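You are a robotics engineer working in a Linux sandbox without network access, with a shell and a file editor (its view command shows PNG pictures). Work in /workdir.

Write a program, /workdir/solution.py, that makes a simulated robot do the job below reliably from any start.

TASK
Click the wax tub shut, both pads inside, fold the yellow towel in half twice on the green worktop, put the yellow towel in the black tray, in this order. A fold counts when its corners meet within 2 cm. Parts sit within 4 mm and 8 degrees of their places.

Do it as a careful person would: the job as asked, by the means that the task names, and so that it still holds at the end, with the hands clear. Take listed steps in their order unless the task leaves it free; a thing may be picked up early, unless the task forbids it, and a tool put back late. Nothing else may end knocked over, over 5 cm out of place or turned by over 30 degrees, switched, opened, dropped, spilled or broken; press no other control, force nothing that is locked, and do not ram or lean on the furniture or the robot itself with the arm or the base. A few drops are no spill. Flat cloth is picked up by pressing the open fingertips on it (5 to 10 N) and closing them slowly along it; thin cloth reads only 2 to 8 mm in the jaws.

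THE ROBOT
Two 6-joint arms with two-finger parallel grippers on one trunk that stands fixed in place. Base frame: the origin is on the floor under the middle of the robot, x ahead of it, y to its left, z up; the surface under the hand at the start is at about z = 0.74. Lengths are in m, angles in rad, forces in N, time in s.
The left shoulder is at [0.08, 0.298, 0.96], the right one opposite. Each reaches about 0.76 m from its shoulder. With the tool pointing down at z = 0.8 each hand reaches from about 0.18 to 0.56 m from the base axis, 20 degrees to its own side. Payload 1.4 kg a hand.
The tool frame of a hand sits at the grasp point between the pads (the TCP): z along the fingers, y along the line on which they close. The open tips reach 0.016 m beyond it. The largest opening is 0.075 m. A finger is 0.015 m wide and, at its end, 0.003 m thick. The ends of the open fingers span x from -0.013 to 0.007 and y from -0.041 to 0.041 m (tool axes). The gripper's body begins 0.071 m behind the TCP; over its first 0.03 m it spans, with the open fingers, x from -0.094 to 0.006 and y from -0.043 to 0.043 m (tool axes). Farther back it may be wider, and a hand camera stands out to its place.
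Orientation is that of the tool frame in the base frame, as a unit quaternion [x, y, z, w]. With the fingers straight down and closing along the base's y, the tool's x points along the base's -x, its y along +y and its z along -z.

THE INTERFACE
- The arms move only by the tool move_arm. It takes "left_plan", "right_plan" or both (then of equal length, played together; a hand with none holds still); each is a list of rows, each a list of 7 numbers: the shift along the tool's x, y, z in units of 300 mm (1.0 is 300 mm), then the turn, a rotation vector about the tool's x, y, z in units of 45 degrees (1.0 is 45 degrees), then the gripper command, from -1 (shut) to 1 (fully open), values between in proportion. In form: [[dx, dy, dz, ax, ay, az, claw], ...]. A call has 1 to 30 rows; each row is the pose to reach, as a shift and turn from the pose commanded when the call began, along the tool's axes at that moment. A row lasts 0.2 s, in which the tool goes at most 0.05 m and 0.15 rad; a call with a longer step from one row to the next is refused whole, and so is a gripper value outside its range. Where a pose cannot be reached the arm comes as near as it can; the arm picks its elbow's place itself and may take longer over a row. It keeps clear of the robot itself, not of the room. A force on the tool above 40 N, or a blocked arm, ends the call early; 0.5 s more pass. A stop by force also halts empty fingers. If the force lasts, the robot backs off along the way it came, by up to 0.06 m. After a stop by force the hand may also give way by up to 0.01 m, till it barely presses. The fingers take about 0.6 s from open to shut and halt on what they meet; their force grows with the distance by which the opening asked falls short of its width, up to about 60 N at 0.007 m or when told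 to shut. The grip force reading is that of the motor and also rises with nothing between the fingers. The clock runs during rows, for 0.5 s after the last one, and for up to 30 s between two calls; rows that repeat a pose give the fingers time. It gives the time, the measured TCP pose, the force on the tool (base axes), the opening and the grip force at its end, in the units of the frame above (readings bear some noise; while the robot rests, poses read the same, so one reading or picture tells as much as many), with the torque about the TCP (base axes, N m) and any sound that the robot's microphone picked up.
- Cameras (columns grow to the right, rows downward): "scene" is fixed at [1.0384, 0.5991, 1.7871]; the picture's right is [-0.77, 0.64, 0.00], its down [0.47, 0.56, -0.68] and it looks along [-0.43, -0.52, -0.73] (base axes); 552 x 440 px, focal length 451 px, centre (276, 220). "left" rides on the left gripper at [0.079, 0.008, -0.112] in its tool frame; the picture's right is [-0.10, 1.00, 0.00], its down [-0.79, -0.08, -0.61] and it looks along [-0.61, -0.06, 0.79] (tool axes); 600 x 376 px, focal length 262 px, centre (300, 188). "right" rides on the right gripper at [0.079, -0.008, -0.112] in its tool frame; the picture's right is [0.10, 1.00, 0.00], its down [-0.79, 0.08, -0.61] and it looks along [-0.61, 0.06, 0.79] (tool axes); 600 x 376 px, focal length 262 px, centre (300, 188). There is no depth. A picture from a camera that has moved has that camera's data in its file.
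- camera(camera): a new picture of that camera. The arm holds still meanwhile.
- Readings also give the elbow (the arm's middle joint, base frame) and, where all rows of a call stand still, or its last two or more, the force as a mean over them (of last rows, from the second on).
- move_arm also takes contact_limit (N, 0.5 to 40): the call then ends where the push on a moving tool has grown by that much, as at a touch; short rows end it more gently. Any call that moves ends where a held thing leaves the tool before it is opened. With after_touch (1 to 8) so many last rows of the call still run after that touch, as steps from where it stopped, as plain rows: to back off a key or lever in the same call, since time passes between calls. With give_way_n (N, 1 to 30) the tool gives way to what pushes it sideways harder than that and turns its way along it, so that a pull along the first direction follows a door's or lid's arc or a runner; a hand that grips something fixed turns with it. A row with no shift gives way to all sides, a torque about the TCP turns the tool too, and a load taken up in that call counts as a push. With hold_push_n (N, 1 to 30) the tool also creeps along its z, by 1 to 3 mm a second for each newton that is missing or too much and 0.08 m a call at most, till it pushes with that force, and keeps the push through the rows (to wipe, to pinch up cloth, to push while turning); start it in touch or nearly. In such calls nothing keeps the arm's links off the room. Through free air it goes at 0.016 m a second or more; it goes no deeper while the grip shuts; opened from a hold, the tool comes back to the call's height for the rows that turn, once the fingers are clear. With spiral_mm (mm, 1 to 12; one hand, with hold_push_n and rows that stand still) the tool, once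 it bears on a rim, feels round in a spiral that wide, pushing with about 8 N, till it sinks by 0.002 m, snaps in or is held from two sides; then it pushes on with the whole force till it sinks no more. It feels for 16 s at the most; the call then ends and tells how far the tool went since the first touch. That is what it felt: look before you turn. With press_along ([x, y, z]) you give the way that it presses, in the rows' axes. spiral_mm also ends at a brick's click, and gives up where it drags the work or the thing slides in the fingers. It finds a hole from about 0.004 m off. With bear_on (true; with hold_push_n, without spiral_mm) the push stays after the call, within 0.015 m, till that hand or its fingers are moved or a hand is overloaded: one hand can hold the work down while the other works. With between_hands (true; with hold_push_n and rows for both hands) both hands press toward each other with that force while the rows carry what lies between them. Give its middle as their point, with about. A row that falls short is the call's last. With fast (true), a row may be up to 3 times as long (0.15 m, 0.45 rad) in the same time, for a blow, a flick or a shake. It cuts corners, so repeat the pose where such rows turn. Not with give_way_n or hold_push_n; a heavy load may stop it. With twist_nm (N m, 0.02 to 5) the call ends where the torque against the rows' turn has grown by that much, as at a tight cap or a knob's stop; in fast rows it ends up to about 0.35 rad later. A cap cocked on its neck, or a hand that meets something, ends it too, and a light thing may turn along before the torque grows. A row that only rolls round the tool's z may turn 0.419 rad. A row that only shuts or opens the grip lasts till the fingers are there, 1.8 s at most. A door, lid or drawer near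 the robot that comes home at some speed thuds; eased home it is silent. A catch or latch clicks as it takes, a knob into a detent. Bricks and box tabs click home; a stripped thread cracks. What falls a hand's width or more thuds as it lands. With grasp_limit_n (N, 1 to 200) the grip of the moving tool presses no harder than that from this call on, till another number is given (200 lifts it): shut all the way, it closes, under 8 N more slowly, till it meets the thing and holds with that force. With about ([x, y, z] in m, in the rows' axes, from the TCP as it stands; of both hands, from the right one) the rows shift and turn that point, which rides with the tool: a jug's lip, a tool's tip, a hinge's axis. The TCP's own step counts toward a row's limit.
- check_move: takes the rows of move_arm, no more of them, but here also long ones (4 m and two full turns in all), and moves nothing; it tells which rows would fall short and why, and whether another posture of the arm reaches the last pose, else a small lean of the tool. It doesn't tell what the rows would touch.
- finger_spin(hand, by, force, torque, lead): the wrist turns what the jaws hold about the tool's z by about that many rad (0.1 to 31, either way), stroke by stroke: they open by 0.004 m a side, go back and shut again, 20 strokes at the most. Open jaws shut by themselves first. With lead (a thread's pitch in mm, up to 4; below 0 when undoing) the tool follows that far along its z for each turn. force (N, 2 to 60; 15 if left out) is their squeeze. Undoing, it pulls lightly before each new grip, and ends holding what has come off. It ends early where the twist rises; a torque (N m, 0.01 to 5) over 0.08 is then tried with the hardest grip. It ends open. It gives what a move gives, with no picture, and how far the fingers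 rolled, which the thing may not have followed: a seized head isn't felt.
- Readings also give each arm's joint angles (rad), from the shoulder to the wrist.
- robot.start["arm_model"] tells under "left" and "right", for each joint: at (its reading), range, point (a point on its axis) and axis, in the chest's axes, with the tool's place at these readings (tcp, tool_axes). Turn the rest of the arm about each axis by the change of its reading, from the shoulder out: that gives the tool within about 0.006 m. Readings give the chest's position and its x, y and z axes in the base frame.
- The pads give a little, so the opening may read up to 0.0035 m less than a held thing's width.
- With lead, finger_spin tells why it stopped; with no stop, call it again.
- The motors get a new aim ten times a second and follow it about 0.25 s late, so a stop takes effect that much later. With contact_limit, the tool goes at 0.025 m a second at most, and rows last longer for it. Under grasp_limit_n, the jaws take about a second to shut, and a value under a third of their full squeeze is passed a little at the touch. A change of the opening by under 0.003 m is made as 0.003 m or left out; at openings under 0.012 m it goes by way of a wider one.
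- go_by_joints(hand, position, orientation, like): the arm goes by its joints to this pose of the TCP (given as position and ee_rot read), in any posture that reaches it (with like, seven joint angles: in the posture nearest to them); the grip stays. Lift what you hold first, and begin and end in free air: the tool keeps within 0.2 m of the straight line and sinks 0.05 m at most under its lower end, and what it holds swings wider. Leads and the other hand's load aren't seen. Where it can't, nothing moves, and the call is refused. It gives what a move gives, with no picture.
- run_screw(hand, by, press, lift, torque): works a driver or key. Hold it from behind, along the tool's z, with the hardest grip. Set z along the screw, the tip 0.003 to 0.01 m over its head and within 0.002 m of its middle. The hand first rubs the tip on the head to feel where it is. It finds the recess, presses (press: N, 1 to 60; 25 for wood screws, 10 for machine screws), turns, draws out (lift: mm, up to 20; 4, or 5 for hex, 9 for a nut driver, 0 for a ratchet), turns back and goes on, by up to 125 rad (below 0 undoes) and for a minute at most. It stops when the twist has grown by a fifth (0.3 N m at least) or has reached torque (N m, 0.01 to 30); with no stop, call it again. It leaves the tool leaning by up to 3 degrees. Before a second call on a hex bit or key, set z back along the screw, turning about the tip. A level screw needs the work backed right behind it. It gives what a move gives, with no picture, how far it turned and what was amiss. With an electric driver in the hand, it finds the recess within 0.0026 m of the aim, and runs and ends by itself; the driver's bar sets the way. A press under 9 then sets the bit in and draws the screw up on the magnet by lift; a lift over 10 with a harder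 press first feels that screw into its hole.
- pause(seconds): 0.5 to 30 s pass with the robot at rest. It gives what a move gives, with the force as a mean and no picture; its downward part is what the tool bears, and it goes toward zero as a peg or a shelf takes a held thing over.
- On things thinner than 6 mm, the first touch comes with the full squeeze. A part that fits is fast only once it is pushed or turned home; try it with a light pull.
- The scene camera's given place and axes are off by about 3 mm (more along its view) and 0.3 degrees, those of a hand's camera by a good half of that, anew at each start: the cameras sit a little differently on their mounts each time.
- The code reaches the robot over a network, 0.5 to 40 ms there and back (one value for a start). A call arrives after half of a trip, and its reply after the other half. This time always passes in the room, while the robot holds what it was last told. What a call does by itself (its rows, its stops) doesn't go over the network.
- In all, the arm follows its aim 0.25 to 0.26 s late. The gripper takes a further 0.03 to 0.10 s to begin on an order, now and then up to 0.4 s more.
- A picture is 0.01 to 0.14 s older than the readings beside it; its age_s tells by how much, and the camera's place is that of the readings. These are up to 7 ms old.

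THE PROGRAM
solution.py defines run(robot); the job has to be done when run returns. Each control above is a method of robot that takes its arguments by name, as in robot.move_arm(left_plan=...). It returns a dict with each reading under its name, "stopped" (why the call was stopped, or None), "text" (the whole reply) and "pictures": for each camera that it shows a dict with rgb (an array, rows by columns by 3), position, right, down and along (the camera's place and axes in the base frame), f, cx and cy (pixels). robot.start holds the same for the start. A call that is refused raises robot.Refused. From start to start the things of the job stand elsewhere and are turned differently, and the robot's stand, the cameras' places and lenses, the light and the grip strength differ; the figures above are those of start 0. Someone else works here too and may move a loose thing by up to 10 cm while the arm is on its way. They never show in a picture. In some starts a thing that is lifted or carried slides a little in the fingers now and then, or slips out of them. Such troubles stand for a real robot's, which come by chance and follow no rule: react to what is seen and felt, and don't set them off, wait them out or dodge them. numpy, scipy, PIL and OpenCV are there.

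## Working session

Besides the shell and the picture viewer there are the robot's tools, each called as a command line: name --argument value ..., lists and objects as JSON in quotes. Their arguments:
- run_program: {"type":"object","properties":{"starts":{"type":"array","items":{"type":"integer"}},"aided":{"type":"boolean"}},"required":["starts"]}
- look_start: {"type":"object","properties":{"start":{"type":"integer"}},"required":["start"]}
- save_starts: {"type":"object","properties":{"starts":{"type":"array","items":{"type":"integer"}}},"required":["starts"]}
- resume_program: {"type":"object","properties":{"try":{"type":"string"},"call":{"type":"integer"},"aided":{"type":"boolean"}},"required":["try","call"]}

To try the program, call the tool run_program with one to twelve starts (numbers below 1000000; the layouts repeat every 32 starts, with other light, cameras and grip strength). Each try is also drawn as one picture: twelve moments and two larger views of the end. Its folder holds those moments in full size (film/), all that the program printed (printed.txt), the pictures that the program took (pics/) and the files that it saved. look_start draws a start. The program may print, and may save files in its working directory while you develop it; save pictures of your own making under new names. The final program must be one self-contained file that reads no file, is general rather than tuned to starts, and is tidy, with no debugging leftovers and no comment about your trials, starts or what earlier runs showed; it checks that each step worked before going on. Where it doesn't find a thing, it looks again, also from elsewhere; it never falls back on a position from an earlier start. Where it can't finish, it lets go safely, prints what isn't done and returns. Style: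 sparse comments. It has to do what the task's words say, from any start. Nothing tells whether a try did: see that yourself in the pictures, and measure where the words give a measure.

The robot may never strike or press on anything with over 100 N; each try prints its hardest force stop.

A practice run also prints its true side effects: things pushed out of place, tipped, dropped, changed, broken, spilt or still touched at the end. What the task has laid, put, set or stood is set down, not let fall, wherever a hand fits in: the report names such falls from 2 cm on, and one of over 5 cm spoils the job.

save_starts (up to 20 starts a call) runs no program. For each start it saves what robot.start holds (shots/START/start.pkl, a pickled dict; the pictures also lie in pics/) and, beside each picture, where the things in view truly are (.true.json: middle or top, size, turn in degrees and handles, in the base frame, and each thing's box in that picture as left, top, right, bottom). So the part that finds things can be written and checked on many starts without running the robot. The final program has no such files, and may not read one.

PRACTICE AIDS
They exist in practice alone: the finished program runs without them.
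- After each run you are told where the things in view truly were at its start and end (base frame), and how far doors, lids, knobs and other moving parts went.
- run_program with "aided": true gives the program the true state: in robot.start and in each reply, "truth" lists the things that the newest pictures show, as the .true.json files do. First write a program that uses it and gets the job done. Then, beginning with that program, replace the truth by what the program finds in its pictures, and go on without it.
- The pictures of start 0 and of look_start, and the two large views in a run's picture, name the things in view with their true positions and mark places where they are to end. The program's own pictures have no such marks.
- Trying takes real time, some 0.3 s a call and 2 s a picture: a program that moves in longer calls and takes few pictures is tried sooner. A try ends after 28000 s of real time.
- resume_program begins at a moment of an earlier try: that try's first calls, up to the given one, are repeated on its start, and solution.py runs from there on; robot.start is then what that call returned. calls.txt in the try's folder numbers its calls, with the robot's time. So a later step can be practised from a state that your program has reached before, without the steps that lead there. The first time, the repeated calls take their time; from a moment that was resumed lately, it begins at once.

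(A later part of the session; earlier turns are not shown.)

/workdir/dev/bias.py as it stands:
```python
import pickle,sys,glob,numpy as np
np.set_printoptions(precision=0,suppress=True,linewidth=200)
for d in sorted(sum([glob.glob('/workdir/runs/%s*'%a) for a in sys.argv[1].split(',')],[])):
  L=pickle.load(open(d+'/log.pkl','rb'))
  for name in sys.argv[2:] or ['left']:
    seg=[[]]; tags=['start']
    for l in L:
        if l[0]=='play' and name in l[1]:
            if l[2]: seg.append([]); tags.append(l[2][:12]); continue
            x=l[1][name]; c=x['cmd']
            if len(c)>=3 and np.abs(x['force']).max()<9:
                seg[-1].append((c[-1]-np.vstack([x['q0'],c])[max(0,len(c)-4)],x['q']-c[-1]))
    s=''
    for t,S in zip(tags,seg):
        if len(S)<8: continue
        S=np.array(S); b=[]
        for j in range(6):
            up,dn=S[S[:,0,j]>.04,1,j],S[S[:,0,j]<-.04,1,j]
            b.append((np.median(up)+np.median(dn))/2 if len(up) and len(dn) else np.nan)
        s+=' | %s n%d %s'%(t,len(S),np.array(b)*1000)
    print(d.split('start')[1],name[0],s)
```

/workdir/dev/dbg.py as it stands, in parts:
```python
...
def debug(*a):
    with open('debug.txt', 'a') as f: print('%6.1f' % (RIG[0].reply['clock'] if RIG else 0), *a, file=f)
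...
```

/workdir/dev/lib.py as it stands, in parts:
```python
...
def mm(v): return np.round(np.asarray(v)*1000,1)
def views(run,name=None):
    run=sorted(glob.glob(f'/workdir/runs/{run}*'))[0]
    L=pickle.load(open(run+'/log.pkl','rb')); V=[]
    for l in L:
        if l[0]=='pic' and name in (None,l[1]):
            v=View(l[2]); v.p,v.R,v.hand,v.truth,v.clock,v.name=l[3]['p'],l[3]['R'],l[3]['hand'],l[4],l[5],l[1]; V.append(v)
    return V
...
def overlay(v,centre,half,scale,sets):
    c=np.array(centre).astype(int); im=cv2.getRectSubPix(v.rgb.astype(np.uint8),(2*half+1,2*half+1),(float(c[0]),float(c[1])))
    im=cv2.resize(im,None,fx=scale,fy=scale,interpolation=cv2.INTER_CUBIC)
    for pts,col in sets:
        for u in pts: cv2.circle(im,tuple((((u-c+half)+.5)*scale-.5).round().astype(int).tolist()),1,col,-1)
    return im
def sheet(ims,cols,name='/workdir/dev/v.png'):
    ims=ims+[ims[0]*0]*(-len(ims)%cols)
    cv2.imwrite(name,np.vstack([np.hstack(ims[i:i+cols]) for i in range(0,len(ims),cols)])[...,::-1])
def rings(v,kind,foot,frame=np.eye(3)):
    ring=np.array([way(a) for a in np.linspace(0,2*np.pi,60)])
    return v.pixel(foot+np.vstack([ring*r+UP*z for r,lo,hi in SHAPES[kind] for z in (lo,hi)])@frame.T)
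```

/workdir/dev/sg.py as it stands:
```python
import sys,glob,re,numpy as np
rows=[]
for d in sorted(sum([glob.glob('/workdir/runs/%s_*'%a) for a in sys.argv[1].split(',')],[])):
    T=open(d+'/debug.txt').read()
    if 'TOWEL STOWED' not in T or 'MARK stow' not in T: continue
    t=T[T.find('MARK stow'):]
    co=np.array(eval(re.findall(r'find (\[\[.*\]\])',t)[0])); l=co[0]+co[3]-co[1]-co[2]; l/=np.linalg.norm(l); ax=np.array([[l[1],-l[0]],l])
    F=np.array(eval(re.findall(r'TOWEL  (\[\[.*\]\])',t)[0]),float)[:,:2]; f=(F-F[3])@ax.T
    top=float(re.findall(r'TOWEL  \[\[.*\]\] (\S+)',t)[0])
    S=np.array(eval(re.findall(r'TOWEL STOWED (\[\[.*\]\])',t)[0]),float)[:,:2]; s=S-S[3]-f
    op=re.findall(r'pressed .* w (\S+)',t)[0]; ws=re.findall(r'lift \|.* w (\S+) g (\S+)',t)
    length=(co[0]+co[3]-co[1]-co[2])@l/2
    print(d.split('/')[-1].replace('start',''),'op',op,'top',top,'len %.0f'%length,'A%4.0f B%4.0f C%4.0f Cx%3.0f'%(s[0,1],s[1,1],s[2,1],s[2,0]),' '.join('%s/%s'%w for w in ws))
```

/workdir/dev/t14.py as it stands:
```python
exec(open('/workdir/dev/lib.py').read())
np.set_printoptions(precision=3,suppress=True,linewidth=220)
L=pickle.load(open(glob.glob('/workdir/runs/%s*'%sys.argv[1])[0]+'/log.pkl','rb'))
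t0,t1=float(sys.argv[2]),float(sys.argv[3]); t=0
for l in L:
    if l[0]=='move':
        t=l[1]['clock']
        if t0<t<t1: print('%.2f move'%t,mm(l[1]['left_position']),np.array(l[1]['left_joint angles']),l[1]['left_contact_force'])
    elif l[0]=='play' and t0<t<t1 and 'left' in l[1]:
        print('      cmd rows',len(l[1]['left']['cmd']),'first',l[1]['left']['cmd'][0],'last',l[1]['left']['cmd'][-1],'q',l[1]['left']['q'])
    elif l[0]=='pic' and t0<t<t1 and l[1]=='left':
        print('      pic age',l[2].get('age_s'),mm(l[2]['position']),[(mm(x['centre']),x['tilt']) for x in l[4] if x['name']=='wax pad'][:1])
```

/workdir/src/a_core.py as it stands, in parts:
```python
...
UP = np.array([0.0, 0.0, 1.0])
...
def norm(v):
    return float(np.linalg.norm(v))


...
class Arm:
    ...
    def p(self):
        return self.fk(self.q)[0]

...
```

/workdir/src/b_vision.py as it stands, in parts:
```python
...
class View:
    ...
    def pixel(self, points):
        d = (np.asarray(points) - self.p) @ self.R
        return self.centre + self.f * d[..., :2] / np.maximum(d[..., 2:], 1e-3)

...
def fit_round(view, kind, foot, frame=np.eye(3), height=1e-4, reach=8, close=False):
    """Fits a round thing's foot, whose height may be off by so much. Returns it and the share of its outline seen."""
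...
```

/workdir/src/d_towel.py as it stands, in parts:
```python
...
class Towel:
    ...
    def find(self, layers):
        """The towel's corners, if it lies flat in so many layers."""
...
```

View /workdir/dev/v.png

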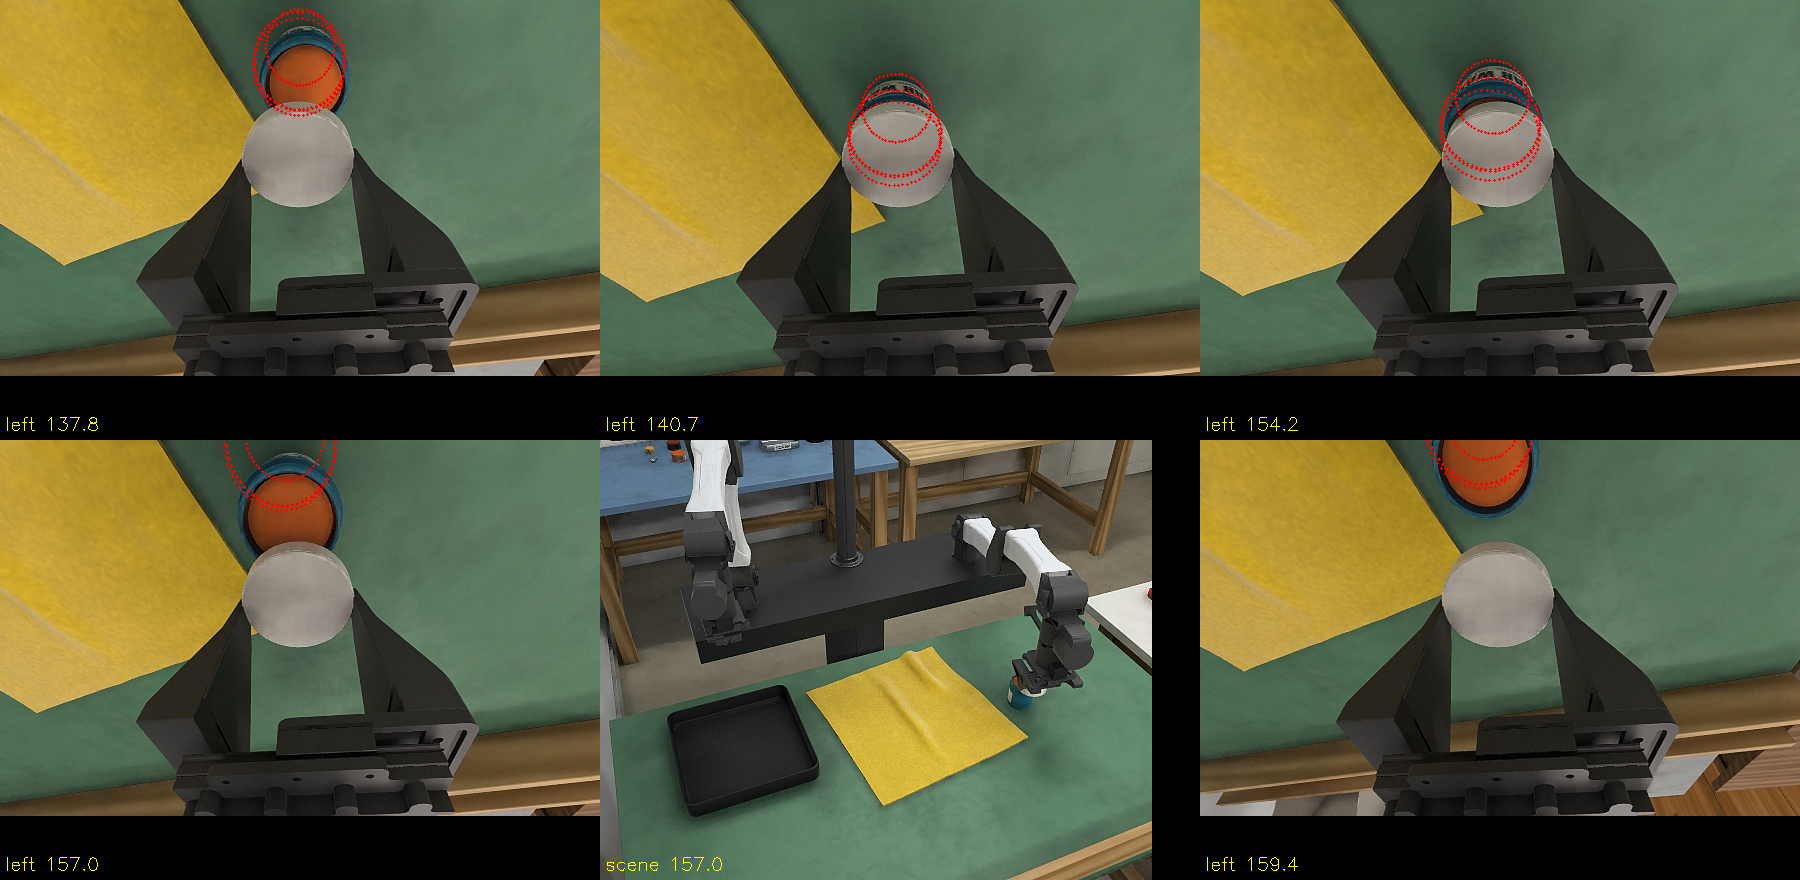

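```bash
cd /workdir && python3 dev/t14.py 115_start376 176 197 | cut -c1-200 | sed 's/\[(array.*//'; python3 dev/bias.py 115_start376; echo; grep -v "TEXT ..heard" runs/115_start358/debug.txt | cut -c1-250 | sed -n 14,26p;  python3 dev/t14.py 115_start358 66 75 | cut -c1-200 | sed 's/\[(array.*//'; grep -v "TEXT ..heard" runs/115_start356/debug.txt | cut -c1-250 | sed -n 34,56p
```

```text
176.60 move [517.8 200.3 799.3] [0.201 1.025 0.    1.007 1.025 1.532 0.   ] [3.9, -1.4, 29.2]
      cmd rows 2 first [ 0.198  1.2    1.094  0.981  1.536 -0.   ] last [ 0.198  1.2    1.094  0.981  1.536 -0.   ] q [ 0.201  1.024  1.007  1.026  1.532 -0.   ]
177.90 move [520.8 200.2 814.4] [0.201 0.993 0.    1.004 1.037 1.532 0.   ] [4.7, -0.6, 7.4]
      cmd rows 2 first [ 0.201  1.024  1.007  1.026  1.532 -0.   ] last [ 0.201  1.024  1.007  1.026  1.532 -0.   ] q [ 0.2    0.992  1.004  1.037  1.532 -0.   ]
180.10 move [579.5 206.9 865.1] [0.141 1.126 0.    0.55  1.211 1.532 0.284] [-9.0, 2.0, -2.7]
      cmd rows 6 first [ 0.197  0.945  0.929  1.13   1.532 -0.002] last [0.137 1.17  0.5   1.371 1.532 0.3  ] q [0.142 1.125 0.551 1.213 1.532 0.284]
181.30 move [590.9 204.9 861.7] [0.141 1.14  0.    0.541 1.168 1.532 0.291] [-7.9, 1.4, -1.0]
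      pic age 0.034 [482.8 210.  946. ] 
185.40 move [360.8 301.2 789.8] [-0.021  0.408  0.     2.136  0.464  1.532 -0.019] [2.5, -0.1, -0.5]
      cmd rows 13 first [0.124 0.922 0.909 1.011 1.529 0.25 ] last [-0.025  0.424  2.17   0.445  1.541 -0.033] q [-0.023  0.407  2.136  0.465  1.533 -0.019]
187.80 move [319.7 328.7 781.9] [-0.127  0.349  0.     2.274  0.431  1.534 -0.038] [0.0, -0.6, 1.1]
      cmd rows 9 first [-0.019  0.327  2.088  0.573  1.532 -0.017] last [-0.129  0.354  2.276  0.408  1.532 -0.043] q [-0.127  0.349  2.274  0.431  1.534 -0.038]
189.60 move [311.4 325.3 763.5] [-0.119  0.403  0.     2.304  0.372  1.534 -0.035] [-1.9, -0.3, 9.8]
      cmd rows 6 first [-0.123  0.381  2.276  0.397  1.533 -0.035] last [-0.11   0.435  2.3    0.304  1.532 -0.021] q [-0.119  0.402  2.304  0.372  1.534 -0.035]
190.50 move [309.3 326.4 760.1] [-0.122  0.412  0.     2.311  0.36   1.536 -0.037] [1.6, -0.1, -0.2]
      cmd rows 2 first [-0.119  0.402  2.304  0.372  1.534 -0.035] last [-0.119  0.402  2.304  0.372  1.534 -0.035] q [-0.122  0.412  2.311  0.36   1.536 -0.037]
192.70 move [302.  325.7 858.3] [-0.122  0.138  0.     2.175  0.787  1.536 -0.037] [0.1, -0.2, -1.8]
      cmd rows 8 first [-0.122  0.345  2.283  0.433  1.535 -0.036] last [-0.122  0.121  2.144  0.796  1.535 -0.036] q [-0.123  0.137  2.176  0.788  1.537 -0.037]
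195.20 move [489.4 201.8 855.6] [ 0.209  0.808  0.     1.176  1.054  1.531 -0.002] [-5.1, 1.4, -1.2]
      cmd rows 9 first [-0.05   0.228  2.07   0.809  1.523  0.001] last [ 0.208  0.835  1.122  1.082  1.541 -0.019] q [ 0.21   0.808  1.176  1.055  1.531 -0.002]
196.40 move [487.7 202.3 855.6] [ 0.209  0.808  0.     1.175  1.061  1.532 -0.002] [-4.2, 1.3, -0.5]
      pic age 0.037 [403.  234.  958.8] 
376 l  | start n53 [-1. -2.  5.  1. nan -4.] | stopped in r n88 [ 4.  4. 14.  6. nan -0.] | out of reach n8 [-0.  7.  2. -5. nan -1.]

  53.3 entered | l tip [391.8 370.1 808.9] F [-2.3 -0.3  1.1] w 44.9 g 22
  54.5 held pad [389.9 371.7 799.1] 0.87 [1.5 1.9 9.6] TRUE [392. 368. 800.] tilt 1
  59.6 shut [-6.6  5.5 53. ] 0.08 TRUE [443. 183. 740.] tilt 0
  59.6 inspect [392.1 372.1 736. ] 0.96 TRUE [393. 368. 740.] tilt 0 47.0 0.93 [[0.74, 0.756, 0], [0.769, 0.785, 0]]
  68.5 pick pad [692.7 278.  740.2] [695.5 275.8 738.7] 0.87 TRUE [691. 274. 740.] tilt 0 tilt 0.7853981633974483
  71.2 pick pad [695.5 275.8 738.7] [696.  276.8 738.8] 0.82 TRUE [691. 274. 740.] tilt 0 tilt 0.7853981633974483
  72.5 STOP stopped in row 4 (left hand): the force on the tool passed its limit at 40 N (the readings are from after the stop); the commanded pose is now the measured one
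  72.5 floor 4.2 | l tip [692.5 271.7 746.5] F [ 0.1 -0.1 -0.4] w 74.8 g 0
  75.0 settled [-1.3  1.2  0.3] | l tip [694.7 278.  750.3] F [-3.7  0.1  0.4] w 74.8 g 0
  80.3 held pad [694.7 281.1 765.1] 0.8 [6.2 1.9 7.8] TRUE [692. 279. 766.] tilt 1
  80.3 AGAIN the pad needs another grip
  93.6 shut [-7.7  4.1 54.2] 0.16 TRUE [443. 183. 740.] tilt 0
  93.6 inspect [391.5 372.2 735.7] 0.89 TRUE [393. 368. 740.] tilt 0 47.0 0.94 [[0.74, 0.756, 0], [0.769, 0.785, 0]]
67.30 move [680.7 283.4 766.9] [0.014 1.168 0.    0.983 0.297 1.534 0.045] [0.7, -0.2, 1.1]
      cmd rows 3 first [0.018 1.121 0.997 0.341 1.531 0.049] last [0.011 1.18  0.997 0.272 1.527 0.036] q [0.014 1.169 0.982 0.296 1.534 0.045]
68.50 move [683.  283.3 768.1] [0.014 1.168 0.    0.983 0.284 1.534 0.045] [1.3, -0.4, 1.5]
      pic age 0.093 [550.3 294.6 801. ] 
70.00 move [685.4 271.6 760.8] [0.033 1.194 0.    0.963 0.272 1.538 0.047] [-6.3, 0.6, 0.5]
      cmd rows 4 first [0.02  1.206 0.958 0.269 1.537 0.048] last [0.034 1.217 0.94  0.261 1.539 0.05 ] q [0.033 1.194 0.964 0.273 1.538 0.047]
71.20 move [685.5 271.5 760.9] [0.033 1.194 0.    0.963 0.272 1.538 0.047] [-6.8, -0.1, 1.3]
      pic age 0.08 [553.1 285.  792.9] 
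72.50 move [687.3 274.4 748.1] [0.028 1.22  0.    0.967 0.234 1.536 0.045] [0.1, -0.1, -0.4]
      cmd rows 4 first [0.028 1.244 0.946 0.241 1.537 0.047] last [0.013 1.281 0.935 0.202 1.537 0.048] q [0.029 1.221 0.967 0.234 1.536 0.045]
73.70 move [691.1 283.4 753.2] [0.014 1.223 0.    0.942 0.25  1.536 0.045] [-3.0, -0.5, -0.1]
      cmd rows 3 first [0.017 1.22  0.945 0.235 1.537 0.048] last [0.013 1.222 0.938 0.236 1.537 0.048] q [0.014 1.224 0.942 0.25  1.536 0.045]
 123.6 align2 [415.6 173.1 739.6] 0.57 TRUE [419. 174. 740.] tilt 0
 129.9 entered | l tip [414.7 176.4 809. ] F [-1.7  0.2  0.9] w 44.4 g 21
 131.1 held pad [416.4 172.8 800.1] 0.87 [-1.7 -2.7  8.6] TRUE [419. 175. 802.] tilt 1
 135.6 shut [-6.2  1.  50.6] 0.17 TRUE [298. 300. 740.] tilt 0
 135.6 inspect [416.7 172.8 736.6] 0.93 TRUE [419. 174. 740.] tilt 0 63.0 0.97 [[0.785, 0.801, 0], [0.769, 0.785, 0]]
 135.6 AGAIN the lid is out of reach
 144.0 shut [ 0.9  9.7 52.3] 0.05 TRUE [298. 300. 740.] tilt 0
 144.0 inspect [416.6 173.  736.9] 0.81 TRUE [419. 174. 740.] tilt 0 63.0 0.97 [[0.785, 0.801, 0]]
 144.0 AGAIN the lid is out of reach
 150.8 shut [ 1.5  9.5 52.5] 0.05 TRUE [298. 300. 740.] tilt 0
 150.8 inspect [417.1 173.  737.5] 0.84 TRUE [419. 174. 740.] tilt 0 63.0 0.97 [[0.785, 0.801, 0]]
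 150.8 AGAIN the lid is out of reach
 157.5 shut [-7.8  0.9 50.6] 0.18 TRUE [298. 300. 740.] tilt 0
 157.5 inspect [417.  172.1 737.8] 0.88 TRUE [419. 174. 740.] tilt 0 63.0 0.97 [[0.785, 0.801, 0]]
 163.8 pick lid [296.4 299.5 735.9] [296.8 299.8 737.3] 0.98 TRUE [298. 300. 740.] tilt 0 tilt 0.0
 166.7 pick lid [296.8 299.8 737.3] [296.2 299.5 737.4] 0.98 TRUE [298. 300. 740.] tilt 0 tilt 0.0
 168.3 floor 2.4 | l tip [291.2 299.1 739.8] F [ 0.3 -0.7  9.1] w 74.4 g 0
 170.3 settled [-0.6 -0.4  0.5] | l tip [295.6 299.1 744.8] F [-1.2 -0.1 -1.2] w 74.6 g 0
 174.4 held lid [296.7 296.2 762.4] 0.88 [-1.3 -2.5  8.1] TRUE [299. 297. 765.] tilt 1
 178.6 held lid [442.9 157.  834.5] 0.85 [-1.2 -2.8  7.8] TRUE [444. 158. 836.] tilt 0
 178.6 align [416.6 173.3 739.2] [416.7 173.5 739.1] 0.73 TRUE [419. 174. 740.] tilt 0 tilt 0.0
 181.5 held lid [413.5 174.2 815.5] 0.88 [-1.4 -2.8  8.3] TRUE [415. 176. 819.] tilt 0
 181.5 align2 [415.7 172.9 739.2] 0.34 TRUE [419. 174. 740.] tilt 0
```

```bash
cd /workdir && python3 dev/sg.py 109,115; python3 dev/d2.py 109; grep -c "too few" runs/109_*/debug.txt; grep -v "TEXT ..heard" runs/115_start386/debug.txt | cut -c1-230 | sed -n '/MARK stow/,$p'
```

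```text
109_334 op 64.1 top 0.77 len 183 A  -0 B   0 C  -4 Cx  7 12.5/59
109_335 op 64.0 top 0.776 len 175 A  -1 B  -0 C  -7 Cx  7 12.6/49
109_336 op 63.8 top 0.772 len 181 A   2 B   1 C  -0 Cx  9 14.0/46
109_337 op 63.6 top 0.772 len 180 A   3 B   3 C   0 Cx 10 14.4/47
109_338 op 63.6 top 0.775 len 188 A  -4 B   1 C  -2 Cx  6 12.4/52
109_339 op 63.5 top 0.77 len 175 A   1 B   4 C  -2 Cx  7 13.7/46
109_340 op 64.1 top 0.771 len 176 A   2 B   5 C  -2 Cx  9 13.4/42
109_341 op 64.0 top 0.772 len 178 A   3 B   3 C   1 Cx  5 14.3/43
109_342 op 63.6 top 0.774 len 188 A  -3 B  -3 C  -7 Cx 10 11.3/46 12.0/54
109_343 op 63.3 top 0.772 len 182 A  -0 B   0 C  -4 Cx 12 13.8/42
109_344 op 64.0 top 0.771 len 178 A  -0 B   3 C  -1 Cx  5 13.8/45
109_345 op 63.4 top 0.776 len 183 A  -1 B  -5 C  -7 Cx 13 13.2/55
115_355 op 64.0 top 0.77 len 181 A   1 B   1 C  -5 Cx  4 12.5/48
115_356 op 63.8 top 0.771 len 183 A  -0 B   2 C  -1 Cx  7 13.0/52
115_357 op 63.5 top 0.772 len 177 A   1 B   3 C  -3 Cx 10 12.6/60
115_358 op 63.2 top 0.772 len 180 A   3 B  -4 C  -7 Cx  8 10.7/55 13.0/47
115_359 op 63.6 top 0.772 len 178 A   3 B   3 C  -1 Cx  4 14.0/46
115_371 op 63.8 top 0.772 len 175 A   0 B   2 C  -2 Cx  7 13.0/58
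115_376 op 63.8 top 0.774 len 180 A  -5 B  -4 C  -9 Cx  8 13.4/50
115_378 op 63.8 top 0.772 len 183 A  -4 B  -0 C  -5 Cx 11 10.6/46 11.7/46
115_380 op 63.7 top 0.773 len 180 A  -7 B  -5 C  -6 Cx  7 11.5/43
115_382 op 64.0 top 0.771 len 187 A  -2 B  -1 C  -3 Cx  6 14.9/43
115_386 op 63.2 top 0.772 len 188 A   0 B   0 C -13 Cx  8 9.7/42 13.0/40
 334  -2   3   4  15  15 -91  -3  -7   4  -1   7  -2   0   4  -5   9   0 16 
 335  -4  -0  -7  17  18 -92 -12  -6   6   2  13 -11   1   6  -5  16   0 18 
 336  -4  -1   3  13  13 -90  -2  -4   1  -9  10   1   5   2  -9  13   8 5 
 337  -5  -4   3  10  10 -84   6   3  -2 -11  11   8  13   1 -11  17   8 12 
 338  -1   2  -1  10  10 -87  -2  -5  12   4  12  -2   1  13   2  15   0 15 
 339  -6   1   6  11  13 -85  -2 -11   2  -1  11  -4  -4   6  -3   9   4 11 
 340  -3   0  11  15  18 -90   0 -11   2  -5  13   0  -2   7  -7  14   0 12 
 341  -2  -1  -2  10  10 -90  -6  -4   3  -7  10  -4   1   6  -6  13   4 16 
 342  -6  -0   1  11  11 -92  -5  -6   9  -0  10  -1   4   6  -7  14   8 13 AGAIN
 343  -8   2  -0  12  12 -96  -6  -7   5  -5  10  -1   5   5  -9  15   8 17 
 344  -3   2  -1  11  11 -89  -8  -7   3  -5  10  -7  -2   6  -6  13   4 12 
 345  -6   3   3  12  12 -92  -7  -8   7  -3  10   2   5   2 -10  14   0 12 
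       a  ya   b  yb  m1 tip exB exC eyB eyC  m2 sxB sxC syB syC  mS pitch
      -4   1   2  12  13 -90  -4  -6   4  -3  11  -2   2   5  -6  14   4
     2.0 1.9 4.2 2.0 2.7 3.3 4.3 3.4 3.7 4.2 1.5 4.5 4.3 3.0 3.3 2.4 3.4
runs/109_start334/debug.txt:0
runs/109_start335/debug.txt:0
runs/109_start336/debug.txt:0
runs/109_start337/debug.txt:0
runs/109_start338/debug.txt:0
runs/109_start339/debug.txt:0
runs/109_start340/debug.txt:0
runs/109_start341/debug.txt:0
runs/109_start342/debug.txt:1
runs/109_start343/debug.txt:0
runs/109_start344/debug.txt:0
runs/109_start345/debug.txt:0
 245.4 MARK stow 219
 248.4 find [[321.0, -13.8], [334.5, -200.6], [525.7, -183.1], [500.9, 4.6]] [ 8.3 12.9 10.2  1.7]
 248.4    TOWEL  [[494, -3, 748], [501, -9, 750], [492, -11, 762], [499, -4, 743]] 0.772 0.26
 248.4 room 77.8
 252.3 approach right [ 402.3 -194.7  756. ] [ 396.4 -195.1  756. ]
 254.9 approach right [ 396.4 -195.1  756. ] [ 396.5 -195.6  756. ]
 261.1 pressed | r tip [ 391.4 -172.5  749.3] F [ 1.6  0.2 10.6] w 63.2 g 0
 266.0 shut | r tip [ 388.6 -165.9  751.1] F [ 0.8 -0.3  5.7] w 10.1 g 43
 267.3 lift | r tip [ 388.2 -165.1  778.5] F [ 0.4  0.6 -1.5] w 9.7 g 42
 268.6    TOWEL lift [[490, -14, 748], [497, -20, 750], [485, -23, 763], [495, -15, 743]] 0.813 0.23
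 268.6 AGAIN the jaws hold too few layers
 276.1 find [[318.3, -28.8], [332.7, -218.1], [515.3, -195.6], [497.2, -4.3]] [10.8  5.  13.   1.5]
 276.1    TOWEL  [[490, -14, 748], [497, -20, 750], [488, -25, 763], [495, -15, 743]] 0.774 0.25
 276.1 room 63.3
 280.0 approach right [ 396.1 -209.2  756. ] [ 391.6 -206.4  756. ]
 282.4 approach right [ 391.6 -206.4  756. ] [ 391.5 -207.   756. ]
 287.4 pressed | r tip [ 386.4 -178.   748.4] F [0.7 1.4 7.9] w 73.5 g 0
 291.4 STOP stopped in row 10 (right hand): the held thing left the tool; the commanded pose is now the measured one
 292.3 pressed | r tip [ 384.3 -168.5  748.3] F [-0.1  0.6  9.7] w 27.3 g 3
 295.4 shut | r tip [ 385.5 -164.6  752.4] F [1.8 0.  6.5] w 13.7 g 43
 296.7 lift | r tip [ 384.9 -164.9  776.7] F [-1.1 -0.3 -1.2] w 13.0 g 40
 297.9    TOWEL lift [[481, -24, 749], [488, -31, 751], [477, -38, 762], [487, -25, 743]] 0.817 0.21
 303.8 over | r tip [ 429.8 -404.1  808.9] F [-4.8  1.3  0.4] w 12.8 g 39
 305.0    TOWEL over [[528, -282, 752], [533, -290, 757], [534, -303, 765], [534, -286, 748]] 0.85 0.19
 306.6 mid | r tip [ 431.8 -444.6  774.1] F [-3.5  2.4  1.1] w 12.8 g 40
 307.9    TOWEL mid [[524, -300, 752], [528, -308, 757], [529, -321, 765], [529, -302, 748]] 0.815 0.21
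 307.9 trailing 109.6
 317.1 STOWED | r tip [ 431.6 -445.4  878.4] F [ 0.3  0.  -1. ] w 40.3 g 0
 318.3    TOWEL STOWED [[524, -300, 752], [529, -307, 757], [529, -321, 765], [529, -302, 748]] 0.777 0.26
 320.3 stowed [[-92.3, -102.6], [97.2, 109.6]]
```

```bash
cd /workdir && python3 dev/sg.py $(seq -f %03g -s, 92 115) 2>&1 | awk '{print}' | sort -k3,3n -k1,1 | awk '$3>60 && $3<70' | awk '{n=split($0,a," "); w=""; for(i=1;i<=n;i++) if (a[i] ~ /\//) w=w" "a[i]; print w, "|", $0}' | sort -n | cut -c1-120 | head -60
```

```text
 8.4/56 9.4/48 9.8/48 | 101_269 op 63.8 top 0.791 len 196 A  -7 B  -7 C -14 Cx 11 8.4/56 9.4/48 9.8/48
 9.1/50 9.5/58 11.0/42 | 103_236 op 63.8 top 0.771 len 186 A  -3 B  -7 C -14 Cx  3 9.1/50 9.5/58 11.0/42
 9.1/56 11.0/54 | 104_236 op 63.5 top 0.77 len 186 A  -2 B   1 C  -3 Cx  5 9.1/56 11.0/54
 9.2/60 12.7/54 | 106_320 op 64.0 top 0.774 len 180 A   1 B   7 C  -2 Cx  2 9.2/60 12.7/54
 9.4/48 11.2/47 | 106_323 op 64.3 top 0.769 len 180 A  -0 B  -1 C  -4 Cx  4 9.4/48 11.2/47
 9.8/60 | 098_221 op 69.0 top 0.774 len 177 A  -5 B  -6 C -17 Cx 10 9.8/60
 9.9/35 12.2/43 | 104_295 op 63.8 top 0.775 len 177 A  -2 B   7 C  -3 Cx  9 9.9/35 12.2/43
 9.9/45 | 098_250 op 68.4 top 0.777 len 191 A  -2 B  -4 C -10 Cx 11 9.9/45
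 9.9/49 | 103_289 op 63.7 top 0.771 len 179 A  -7 B  -2 C  -6 Cx  3 9.9/49
 9.9/51 13.0/44 | 105_303 op 63.8 top 0.774 len 186 A   1 B   7 C   3 Cx  0 9.9/51 13.0/44
 10.0/51 12.4/45 | 105_305 op 63.2 top 0.769 len 178 A  -3 B   1 C  -5 Cx  9 10.0/51 12.4/45
 10.1/54 13.7/35 | 106_321 op 63.6 top 0.773 len 184 A   4 B   4 C  -5 Cx  9 10.1/54 13.7/35
 10.2/56 11.5/50 | 106_317 op 63.4 top 0.773 len 187 A -14 B -12 C -15 Cx 10 10.2/56 11.5/50
 10.3/37 | 102_236 op 63.5 top 0.773 len 189 A  -4 B  -5 C -13 Cx 11 10.3/37
 10.3/50 | 103_269 op 63.6 top 0.773 len 202 A -10 B  -8 C -13 Cx 14 10.3/50
 10.9/56 11.4/53 | 105_310 op 63.4 top 0.773 len 181 A -10 B -10 C -14 Cx  4 10.9/56 11.4/53
 11.1/52 11.8/58 | 104_243 op 63.9 top 0.773 len 179 A   1 B   3 C  -4 Cx  7 11.1/52 11.8/58
 11.2/42 | 103_295 op 64.0 top 0.773 len 178 A  -5 B  -4 C -11 Cx 10 11.2/42
 11.5/36 | 102_237 op 63.6 top 0.771 len 182 A   0 B  -4 C  -6 Cx  8 11.5/36
 11.5/43 | 103_243 op 63.3 top 0.775 len 183 A   2 B   2 C  -1 Cx  7 11.5/43
 11.7/49 | 102_289 op 63.5 top 0.771 len 184 A   3 B   2 C  -3 Cx  4 11.7/49
 11.8/46 | 100_220 op 63.3 top 0.787 len 183 A  -2 B  -9 C -13 Cx 13 11.8/46
 12.0/48 | 102_269 op 63.8 top 0.775 len 203 A  -2 B  -1 C  -2 Cx  7 12.0/48
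 12.1/44 | 105_309 op 63.8 top 0.771 len 187 A   0 B   0 C   2 Cx  5 12.1/44
 12.2/48 | 104_289 op 63.5 top 0.773 len 181 A   1 B   2 C   3 Cx  6 12.2/48
 12.2/50 | 106_312 op 64.0 top 0.772 len 181 A  -1 B  -1 C  -6 Cx 16 12.2/50
 12.3/50 | 105_308 op 63.8 top 0.775 len 188 A  -5 B  -4 C -10 Cx 11 12.3/50
 12.4/50 | 106_322 op 64.2 top 0.769 len 200 A   1 B   1 C  -6 Cx  8 12.4/50
 12.4/54 | 105_300 op 63.6 top 0.773 len 189 A  -1 B   3 C   4 Cx  7 12.4/54
 12.5/35 | 098_222 op 69.2 top 0.783 len 180 A  -3 B  -3 C  -4 Cx 17 12.5/35
 12.5/44 | 106_314 op 63.4 top 0.773 len 174 A   1 B   1 C  -4 Cx  9 12.5/44
 12.6/53 | 098_228 op 68.3 top 0.771 len 184 A  -1 B   2 C   1 Cx  5 12.6/53
 12.7/34 | 102_295 op 63.6 top 0.771 len 174 A   0 B   2 C  -3 Cx  3 12.7/34
 12.7/50 | 098_269 op 68.6 top 0.771 len 198 A   0 B   0 C  -4 Cx 18 12.7/50
 12.8/60 | 103_229 op 63.7 top 0.773 len 180 A   0 B   1 C  -5 Cx  9 12.8/60
 12.9/52 | 105_302 op 63.6 top 0.771 len 176 A   0 B  -2 C  -3 Cx 13 12.9/52
 13.0/43 | 098_295 op 69.1 top 0.775 len 177 A   0 B   2 C  -5 Cx 11 13.0/43
 13.0/52 | 103_237 op 63.2 top 0.773 len 186 A  -1 B   3 C   3 Cx  6 13.0/52
 13.0/52 | 105_307 op 63.5 top 0.77 len 521 A   0 B   1 C  -0 Cx  8 13.0/52
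 13.0/57 | 102_243 op 63.8 top 0.769 len 182 A  -0 B  -0 C  -1 Cx  7 13.0/57
 13.1/53 | 104_229 op 64.0 top 0.772 len 177 A  -0 B   3 C  -3 Cx  6 13.1/53
 13.2/42 | 098_220 op 68.7 top 0.769 len 181 A   1 B   2 C   0 Cx 10 13.2/42
 13.2/48 | 105_311 op 63.6 top 0.77 len 182 A   2 B   2 C   3 Cx  6 13.2/48
 13.3/44 | 098_223 op 69.1 top 0.772 len 188 A   0 B   2 C   0 Cx  9 13.3/44
 13.4/47 | 105_301 op 63.6 top 0.771 len 179 A   2 B   4 C   3 Cx  4 13.4/47
 13.4/48 | 103_221 op 63.6 top 0.774 len 176 A   0 B   4 C   1 Cx  9 13.4/48
 13.4/50 | 106_316 op 63.8 top 0.775 len 183 A   0 B   3 C   1 Cx  0 13.4/50
 13.5/46 | 106_315 op 63.6 top 0.771 len 184 A   2 B   4 C  -3 Cx 11 13.5/46
 13.6/45 | 102_257 op 63.9 top 0.772 len 186 A  -4 B  -1 C  -8 Cx  8 13.6/45
 13.6/45 | 103_257 op 63.2 top 0.771 len 181 A   1 B   5 C  -4 Cx 12 13.6/45
 13.6/47 | 102_221 op 63.6 top 0.77 len 176 A   1 B   4 C  -0 Cx  7 13.6/47
 13.6/48 | 105_306 op 63.8 top 0.772 len 179 A   1 B   2 C  -2 Cx 10 13.6/48
 13.7/39 | 098_226 op 68.6 top 0.771 len 182 A  -2 B   3 C   1 Cx  2 13.7/39
 13.7/47 | 103_220 op 63.8 top 0.772 len 178 A  -0 B   6 C   0 Cx  9 13.7/47
 13.8/44 | 098_289 op 68.5 top 0.773 len 181 A  -2 B  -4 C  -2 Cx 10 13.8/44
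 13.8/47 | 106_313 op 63.7 top 0.775 len 176 A   1 B   2 C  -2 Cx  6 13.8/47
 13.8/49 | 098_229 op 68.8 top 0.776 len 183 A  -3 B  -0 C  -3 Cx 13 13.8/49
 13.9/34 | 098_227 op 68.2 top 0.771 len 183 A  -1 B   2 C   0 Cx  8 13.9/34
 13.9/42 | 105_304 op 63.2 top 0.771 len 179 A  -0 B   0 C  -2 Cx  6 13.9/42
 13.9/43 | 103_218 op 63.7 top 0.772 len 179 A  -1 B   0 C  -7 Cx 11 13.9/43
```

```bash
cd /workdir && ls runs/110_start1012 runs/115_start355; cat > dev/opt.py <<'EOF'
import sys,glob,re,numpy as np
np.set_printoptions(precision=1,suppress=True,linewidth=200)
def load(runs):
    out=[]
    for d in sorted(sum([glob.glob('/workdir/runs/%s_*'%a) for a in runs],[])):
        try: T=open(d+'/debug.txt').read()
        except: continue
        if 'TOWEL STOWED' not in T or 'MARK stow' not in T or 'TOWEL FOLD2' not in T: continue
        t=T[T.find('MARK stow'):]
        co=np.array(eval(re.findall(r'find (\[\[.*\]\])',t)[0])); l=co[0]+co[3]-co[1]-co[2]; l/=np.linalg.norm(l); ax=np.array([[l[1],-l[0]],l])
        g=lambda tag: np.array(eval(re.findall(r'TOWEL %s (\[\[.*\]\])'%tag,T)[-1]),float)[:,:2]
        F,S=g('FOLD2'),g('STOWED')
        out.append(((F-F[3])@ax.T,S-S[3]-(F-F[3])@ax.T))
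    return np.array(out)
A=load(sys.argv[1].split(',')); B=load(sys.argv[2].split(','))
print(len(A),len(B)); print('fold2 mean',A[:,0].mean(0).ravel(),'sd',A[:,0].std(0).ravel()); print('stow mean',B[:,1].mean(0).ravel(),'sd',B[:,1].std(0).ravel())
rng=np.random.default_rng(0)
F=A[rng.integers(len(A),size=20000),0]+rng.normal(0,1.2,(20000,4,2)); S=B[rng.integers(len(B),size=20000),1]
sp=lambda X: np.linalg.norm(X[:,:,None]-X[:,None],axis=-1).max((1,2))
for da in (0,3):
  for dx in (0,2,4):
    print('da',da,'dx',dx,end=': ')
    for dy in (-2,0,1,2,3,4,6):
        G=F.copy(); G[:,1:3]+=[dx,dy]; G[:,0,0]+=da
        print('%d: %.1f/%.1f'%(dy,100*(sp(G)>20).mean(),100*(sp(G+S)>20).mean()),end='  ')
    print()
EOF
python3 dev/opt.py 109,115 105,106,108,109,115
```

```text
runs/110_start1012:
calls.txt
film
film.png
pics
printed.txt
solution.py

runs/115_start355:
calls.txt
debug.txt
film
film.png
log.pkl
pics
printed.txt
solution.py
state_first_fold.pkl
state_second_fold.pkl
state_stow.pkl
23 57
fold2 mean [-4.9  1.5 -5.7  4.4 -7.5 -3.1  0.   0. ] sd [4.4 2.4 4.5 4.1 3.  4.3 0.  0. ]
stow mean [ 0.9 -0.6  1.4  0.6  7.4 -3.6  0.   0. ] sd [1.9 3.4 3.1 3.6 3.  4.  0.  0. ]
da 0 dx 0: -2: 3.4/17.3  0: 3.2/14.6  1: 3.4/13.9  2: 3.7/13.9  3: 4.3/14.6  4: 5.6/15.8  6: 9.9/20.5  
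da 0 dx 2: -2: 3.2/19.1  0: 3.1/15.6  1: 3.1/14.6  2: 3.2/14.4  3: 3.5/14.5  4: 4.0/15.4  6: 7.6/19.4  
da 0 dx 4: -2: 3.3/21.9  0: 3.2/17.8  1: 3.2/16.5  2: 3.2/15.8  3: 3.2/15.8  4: 3.7/16.4  6: 6.4/20.1  
da 3 dx 0: -2: 0.9/15.5  0: 0.7/13.0  1: 0.9/12.7  2: 1.3/12.9  3: 2.0/13.7  4: 3.5/15.1  6: 8.2/19.8  
da 3 dx 2: -2: 0.7/16.6  0: 0.6/13.7  1: 0.6/12.9  2: 0.7/12.7  3: 1.0/13.1  4: 1.6/14.1  6: 5.4/18.4  
da 3 dx 4: -2: 0.7/18.7  0: 0.6/15.2  1: 0.6/14.2  2: 0.6/13.7  3: 0.7/13.8  4: 1.1/14.6  6: 3.9/18.3  
```

```bash
cd /workdir && cat > dev/st.py <<'EOF'
import sys,glob,re,numpy as np
np.set_printoptions(precision=0,suppress=True,linewidth=220)
R=[]
for d in sorted(sum([glob.glob('/workdir/runs/%s_*'%a) for a in sys.argv[1].split(',')],[])):
    try: T=open(d+'/debug.txt').read()
    except: continue
    if 'TOWEL STOWED' not in T or 'MARK stow' not in T: continue
    t=T[T.find('MARK stow'):]
    g=lambda tag,i=-1: np.array(eval(re.findall(r'TOWEL %s (\[\[.*\]\])'%tag,t)[i]),float)[:,:2]
    co=np.array(eval(re.findall(r'find (\[\[.*\]\])',t)[0])); l=co[0]+co[3]-co[1]-co[2]; l/=np.linalg.norm(l); ax=np.array([[l[1],-l[0]],l])
    F=g('',0); f=(F-F[3])@ax.T
    try: st=[(g('lift')-g('lift')[3])@ax.T]+[g(k)-g(k)[3] for k in ('over','mid','STOWED')]
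    except: continue
    st=np.array([f]+st); dd=np.diff(st,axis=0)[:,:3]
    w=float(re.findall(r'lift \|.* w (\S+) g',t)[-1]); n=t.count('lift |')
    R.append((dd,w,n))
    if len(sys.argv)>2: print(d.split('/')[-1].replace('start',''),n,w,' | '.join(' '.join('%3.0f'%x for x in s[:,1]) for s in dd))
D=np.array([r[0] for r in R]); W=np.array([r[1] for r in R]); N=np.array([r[2] for r in R])
np.set_printoptions(precision=1)
for name,m in (('all',N>0),('single',N==1),('retry',N>1),('w>=13',(W>=13)&(N==1)),('w<13',(W<13)&(N==1))):
    print(name,m.sum())
    for i,k in enumerate(('lift','over','mid','stowed')): print('   ',k,'y ABC mean',D[m,i,:,1].mean(0),'sd',D[m,i,:,1].std(0),' x mean',D[m,i,:,0].mean(0),'sd',D[m,i,:,0].std(0))
    print('    total',D[m].sum(1)[:,:,1].mean(0),D[m].sum(1)[:,:,1].std(0))
EOF
python3 dev/st.py 105,106,108,109,115
```

```text
all 57
    lift y ABC mean [ 0.1 -0.  -0.3] sd [0.7 0.5 1.2]  x mean [-0.  -0.1 -0. ] sd [0.7 1.1 1.2]
    over y ABC mean [-0.3  1.1 -1.9] sd [3.3 3.5 3.6]  x mean [1.  1.9 6.8] sd [1.9 2.6 2.9]
    mid y ABC mean [-0.3 -0.4 -0.2] sd [0.7 0.7 0.8]  x mean [-0.  -0.4  0.1] sd [0.5 0.6 0.9]
    stowed y ABC mean [ 0.  -0.1 -0.7] sd [0.5 0.5 0.7]  x mean [-0.1  0.1  0. ] sd [0.3 0.4 0.4]
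    total [-0.6  0.6 -3.1] [3.4 3.6 4.1]
single 46
    lift y ABC mean [ 0.1 -0.   0. ] sd [0.7 0.5 0.7]  x mean [0.1 0.2 0.2] sd [0.5 1.  0.9]
    over y ABC mean [ 0.   1.3 -1.5] sd [2.5 2.7 3.1]  x mean [1.  2.1 6.5] sd [2.  2.5 2.7]
    mid y ABC mean [-0.3 -0.3 -0. ] sd [0.7 0.7 0.7]  x mean [-0.1 -0.4  0.3] sd [0.5 0.6 0.8]
    stowed y ABC mean [ 0.  -0.  -0.7] sd [0.5 0.5 0.8]  x mean [-0.1  0.   0. ] sd [0.2 0.4 0.4]
    total [-0.2  1.  -2.2] [2.6 2.6 3.2]
retry 11
    lift y ABC mean [ 0.1  0.  -1.7] sd [0.7 0.6 1.8]  x mean [-0.5 -1.1 -1. ] sd [0.9 1.2 1.9]
    over y ABC mean [-1.9 -0.1 -3.5] sd [5.1 5.6 4.9]  x mean [0.9 0.8 8.2] sd [1.6 2.7 3.5]
    mid y ABC mean [-0.5 -0.8 -0.9] sd [0.7 0.6 0.9]  x mean [ 0.2 -0.5 -0.5] sd [0.6 0.7 1.1]
    stowed y ABC mean [ 0.  -0.2 -0.6] sd [0.  0.6 0.5]  x mean [0.  0.3 0.1] sd [0.4 0.4 0.7]
    total [-2.2 -1.1 -6.7] [5.1 5.9 5.2]
w>=13 26
    lift y ABC mean [ 0. -0.  0.] sd [0.6 0.5 0.8]  x mean [0.1 0.1 0.4] sd [0.6 0.6 0.8]
    over y ABC mean [ 0.9  2.1 -0.5] sd [1.7 2.6 2.6]  x mean [0.8 1.6 6.3] sd [1.7 2.5 2.6]
    mid y ABC mean [-0.2 -0.2  0. ] sd [0.7 0.7 0.7]  x mean [-0.  -0.3  0.3] sd [0.5 0.6 0.9]
    stowed y ABC mean [-0.   0.  -0.9] sd [0.5 0.5 0.8]  x mean [-0.1  0.   0. ] sd [0.3 0.4 0.4]
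    total [ 0.7  1.9 -1.3] [1.8 2.4 2.6]
w<13 20
    lift y ABC mean [ 0.1 -0.   0. ] sd [0.7 0.6 0.7]  x mean [ 0.2  0.2 -0. ] sd [0.5 1.3 0.9]
    over y ABC mean [-1.2  0.4 -2.8] sd [2.9 2.4 3.2]  x mean [1.2 2.8 6.8] sd [2.3 2.4 2.8]
    mid y ABC mean [-0.3 -0.3 -0.1] sd [0.6 0.7 0.6]  x mean [-0.1 -0.5  0.2] sd [0.5 0.7 0.7]
    stowed y ABC mean [ 0.1 -0.1 -0.5] sd [0.5 0.5 0.6]  x mean [0.  0.1 0. ] sd [0.  0.4 0.3]
    total [-1.3 -0.  -3.4] [3.1 2.6 3.5]
```

```bash
cd /workdir && cat > dev/gw.py <<'EOF'
import sys,glob,re,numpy as np
np.set_printoptions(precision=1,suppress=True,linewidth=220)
num=lambda s: np.array(s.split(),float)
R=[]
for d in sorted(sum([glob.glob('/workdir/runs/%s_*'%a) for a in sys.argv[1].split(',')],[])):
    try: T=open(d+'/debug.txt').read()
    except: continue
    if 'MARK stow' not in T: continue
    t=T[T.find('MARK stow'):]; t=t[:t.find('TOWEL lift')+120]
    if 'TOWEL lift' not in t: continue
    co=np.array(eval(re.findall(r'find (\[\[.*\]\])',t)[-1])); l=co[0]+co[3]-co[1]-co[2]; length=np.linalg.norm(l)/2; l/=np.linalg.norm(l); ax=np.array([[l[1],-l[0]],l])
    edge=num(re.findall(r'approach right \[.*?\] \[(.*?)\]',t)[-1])[:2]
    P=re.findall(r'pressed . r tip \[(.*?)\] F \[(.*?)\] w (\S+)',t); p,F=num(P[0][0]),num(P[0][1])
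    if not 62<float(P[0][2])<66: continue
    s,Fs,ws=re.findall(r'shut . r tip \[(.*?)\] F \[(.*?)\] w (\S+)',t)[0]; s,Fs=num(s),num(Fs)
    w=float(re.findall(r'lift \|.* w (\S+) g',t)[0])
    C0=np.array(eval(re.findall(r'TOWEL  (\[\[.*\]\])',t)[-1]),float); C1=np.array(eval(re.findall(r'TOWEL lift (\[\[.*\]\])',t)[0]),float)
    top=float(re.findall(r'TOWEL  \[\[.*\]\] (\S+)',t)[-1])*1000-740
    t2=T[T.find('MARK second'):T.find('MARK stow')]; z2=num(re.findall(r'pressed . r tip \[(.*?)\]',t2)[-1])[2]
    R.append([w,length,top,(p[:2]-edge)@l,(p[:2]-edge)@ax[0],p[2]-740,p[2]-z2,s[2]-p[2],(s-p)[:2]@l,(s-p)[:2]@ax[0],F[2],Fs[2],(C0[:,:2].mean(0)-edge)@l,(C1-C0)[3,:2]@l,len(P),edge[0],edge[1]])
    if len(sys.argv)>2: print(d.split('/')[-1].replace('start',''),np.array(R[-1]))
R=np.array(R); names='w length top dy dx zp zp-z2 dzs dys dxs Fp Fs cornerdist Dmove npress ex ey'.split()
print(len(R))
for i,n in enumerate(names): print(n.ljust(10),'mean %.1f sd %.1f corr %.2f'%(R[:,i].mean(),R[:,i].std(),np.corrcoef(R[:,0],R[:,i])[0,1]))
EOF
python3 dev/gw.py 102,103,104,105,106,108,109,115
```

```text
85
w          mean 12.4 sd 1.5 corr 1.00
length     mean 182.0 sd 5.7 corr -0.18
top        mean 31.9 sd 1.7 corr -0.08
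dy         mean 23.7 sd 0.9 corr 0.07
dx         mean -3.0 sd 1.0 corr 0.12
zp         mean 6.9 sd 1.7 corr 0.10
zp-z2      mean 5.0 sd 0.6 corr 0.07
dzs        mean 1.0 sd 1.5 corr -0.36
dys        mean 10.4 sd 1.3 corr 0.40
dxs        mean -1.6 sd 1.1 corr 0.34
Fp         mean 10.0 sd 1.0 corr 0.09
Fs         mean 4.6 sd 0.9 corr -0.09
cornerdist mean 176.1 sd 3.7 corr 0.03
Dmove      mean -13.0 sd 2.7 corr 0.30
npress     mean 1.1 sd 0.4 corr -0.08
ex         mean 422.1 sd 24.9 corr 0.01
ey         mean -176.6 sd 62.4 corr -0.01
```

```bash
cd /workdir && cat > /tmp/h.py <<'EOF'
exec(open('/workdir/dev/lib.py').read())
V=views('115_start360','left')
ims=[]
for t,f in ((64.6,[560.6,339.9,739.1]),(109.8,[563.9,342.6,731.6]),(118.0,[566.2,340.9,728.3])):
    v=[v for v in V if abs(v.clock-t)<0.2][0]; f=np.array(f)/1000
    ims.append(overlay(v,v.pixel(f+UP*.05),70,3,[(rings(v,'mouth',f),(255,255,0))]))
    print(mm(fit_round(v,'tub',np.array([.56,.34,.739]),height=.004,reach=14)[0]),[ (mm(x),round(s,2)) for x,s in [fit_round(v,'mouth',np.array([.56,.34,.739]),height=h,reach=5) for h in (.004,.001)]])
sheet(ims,3)
EOF
python3 /tmp/h.py
```

```text
[560.1 340.1 738.1] [(array([560.6, 339.9, 739.1]), np.float64(0.99)), (array([560.6, 339.9, 739.1]), np.float64(0.99))]
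[560.5 341.6 736.1] [(array([560.7, 341.8, 737.6]), np.float64(0.7)), (array([560.4, 341.8, 738. ]), np.float64(0.7))]
[560.8 339.9 735.7] [(array([566. , 340.9, 728.6]), np.float64(0.59)), (array([560.8, 340.2, 737.4]), np.float64(0.64))]
```

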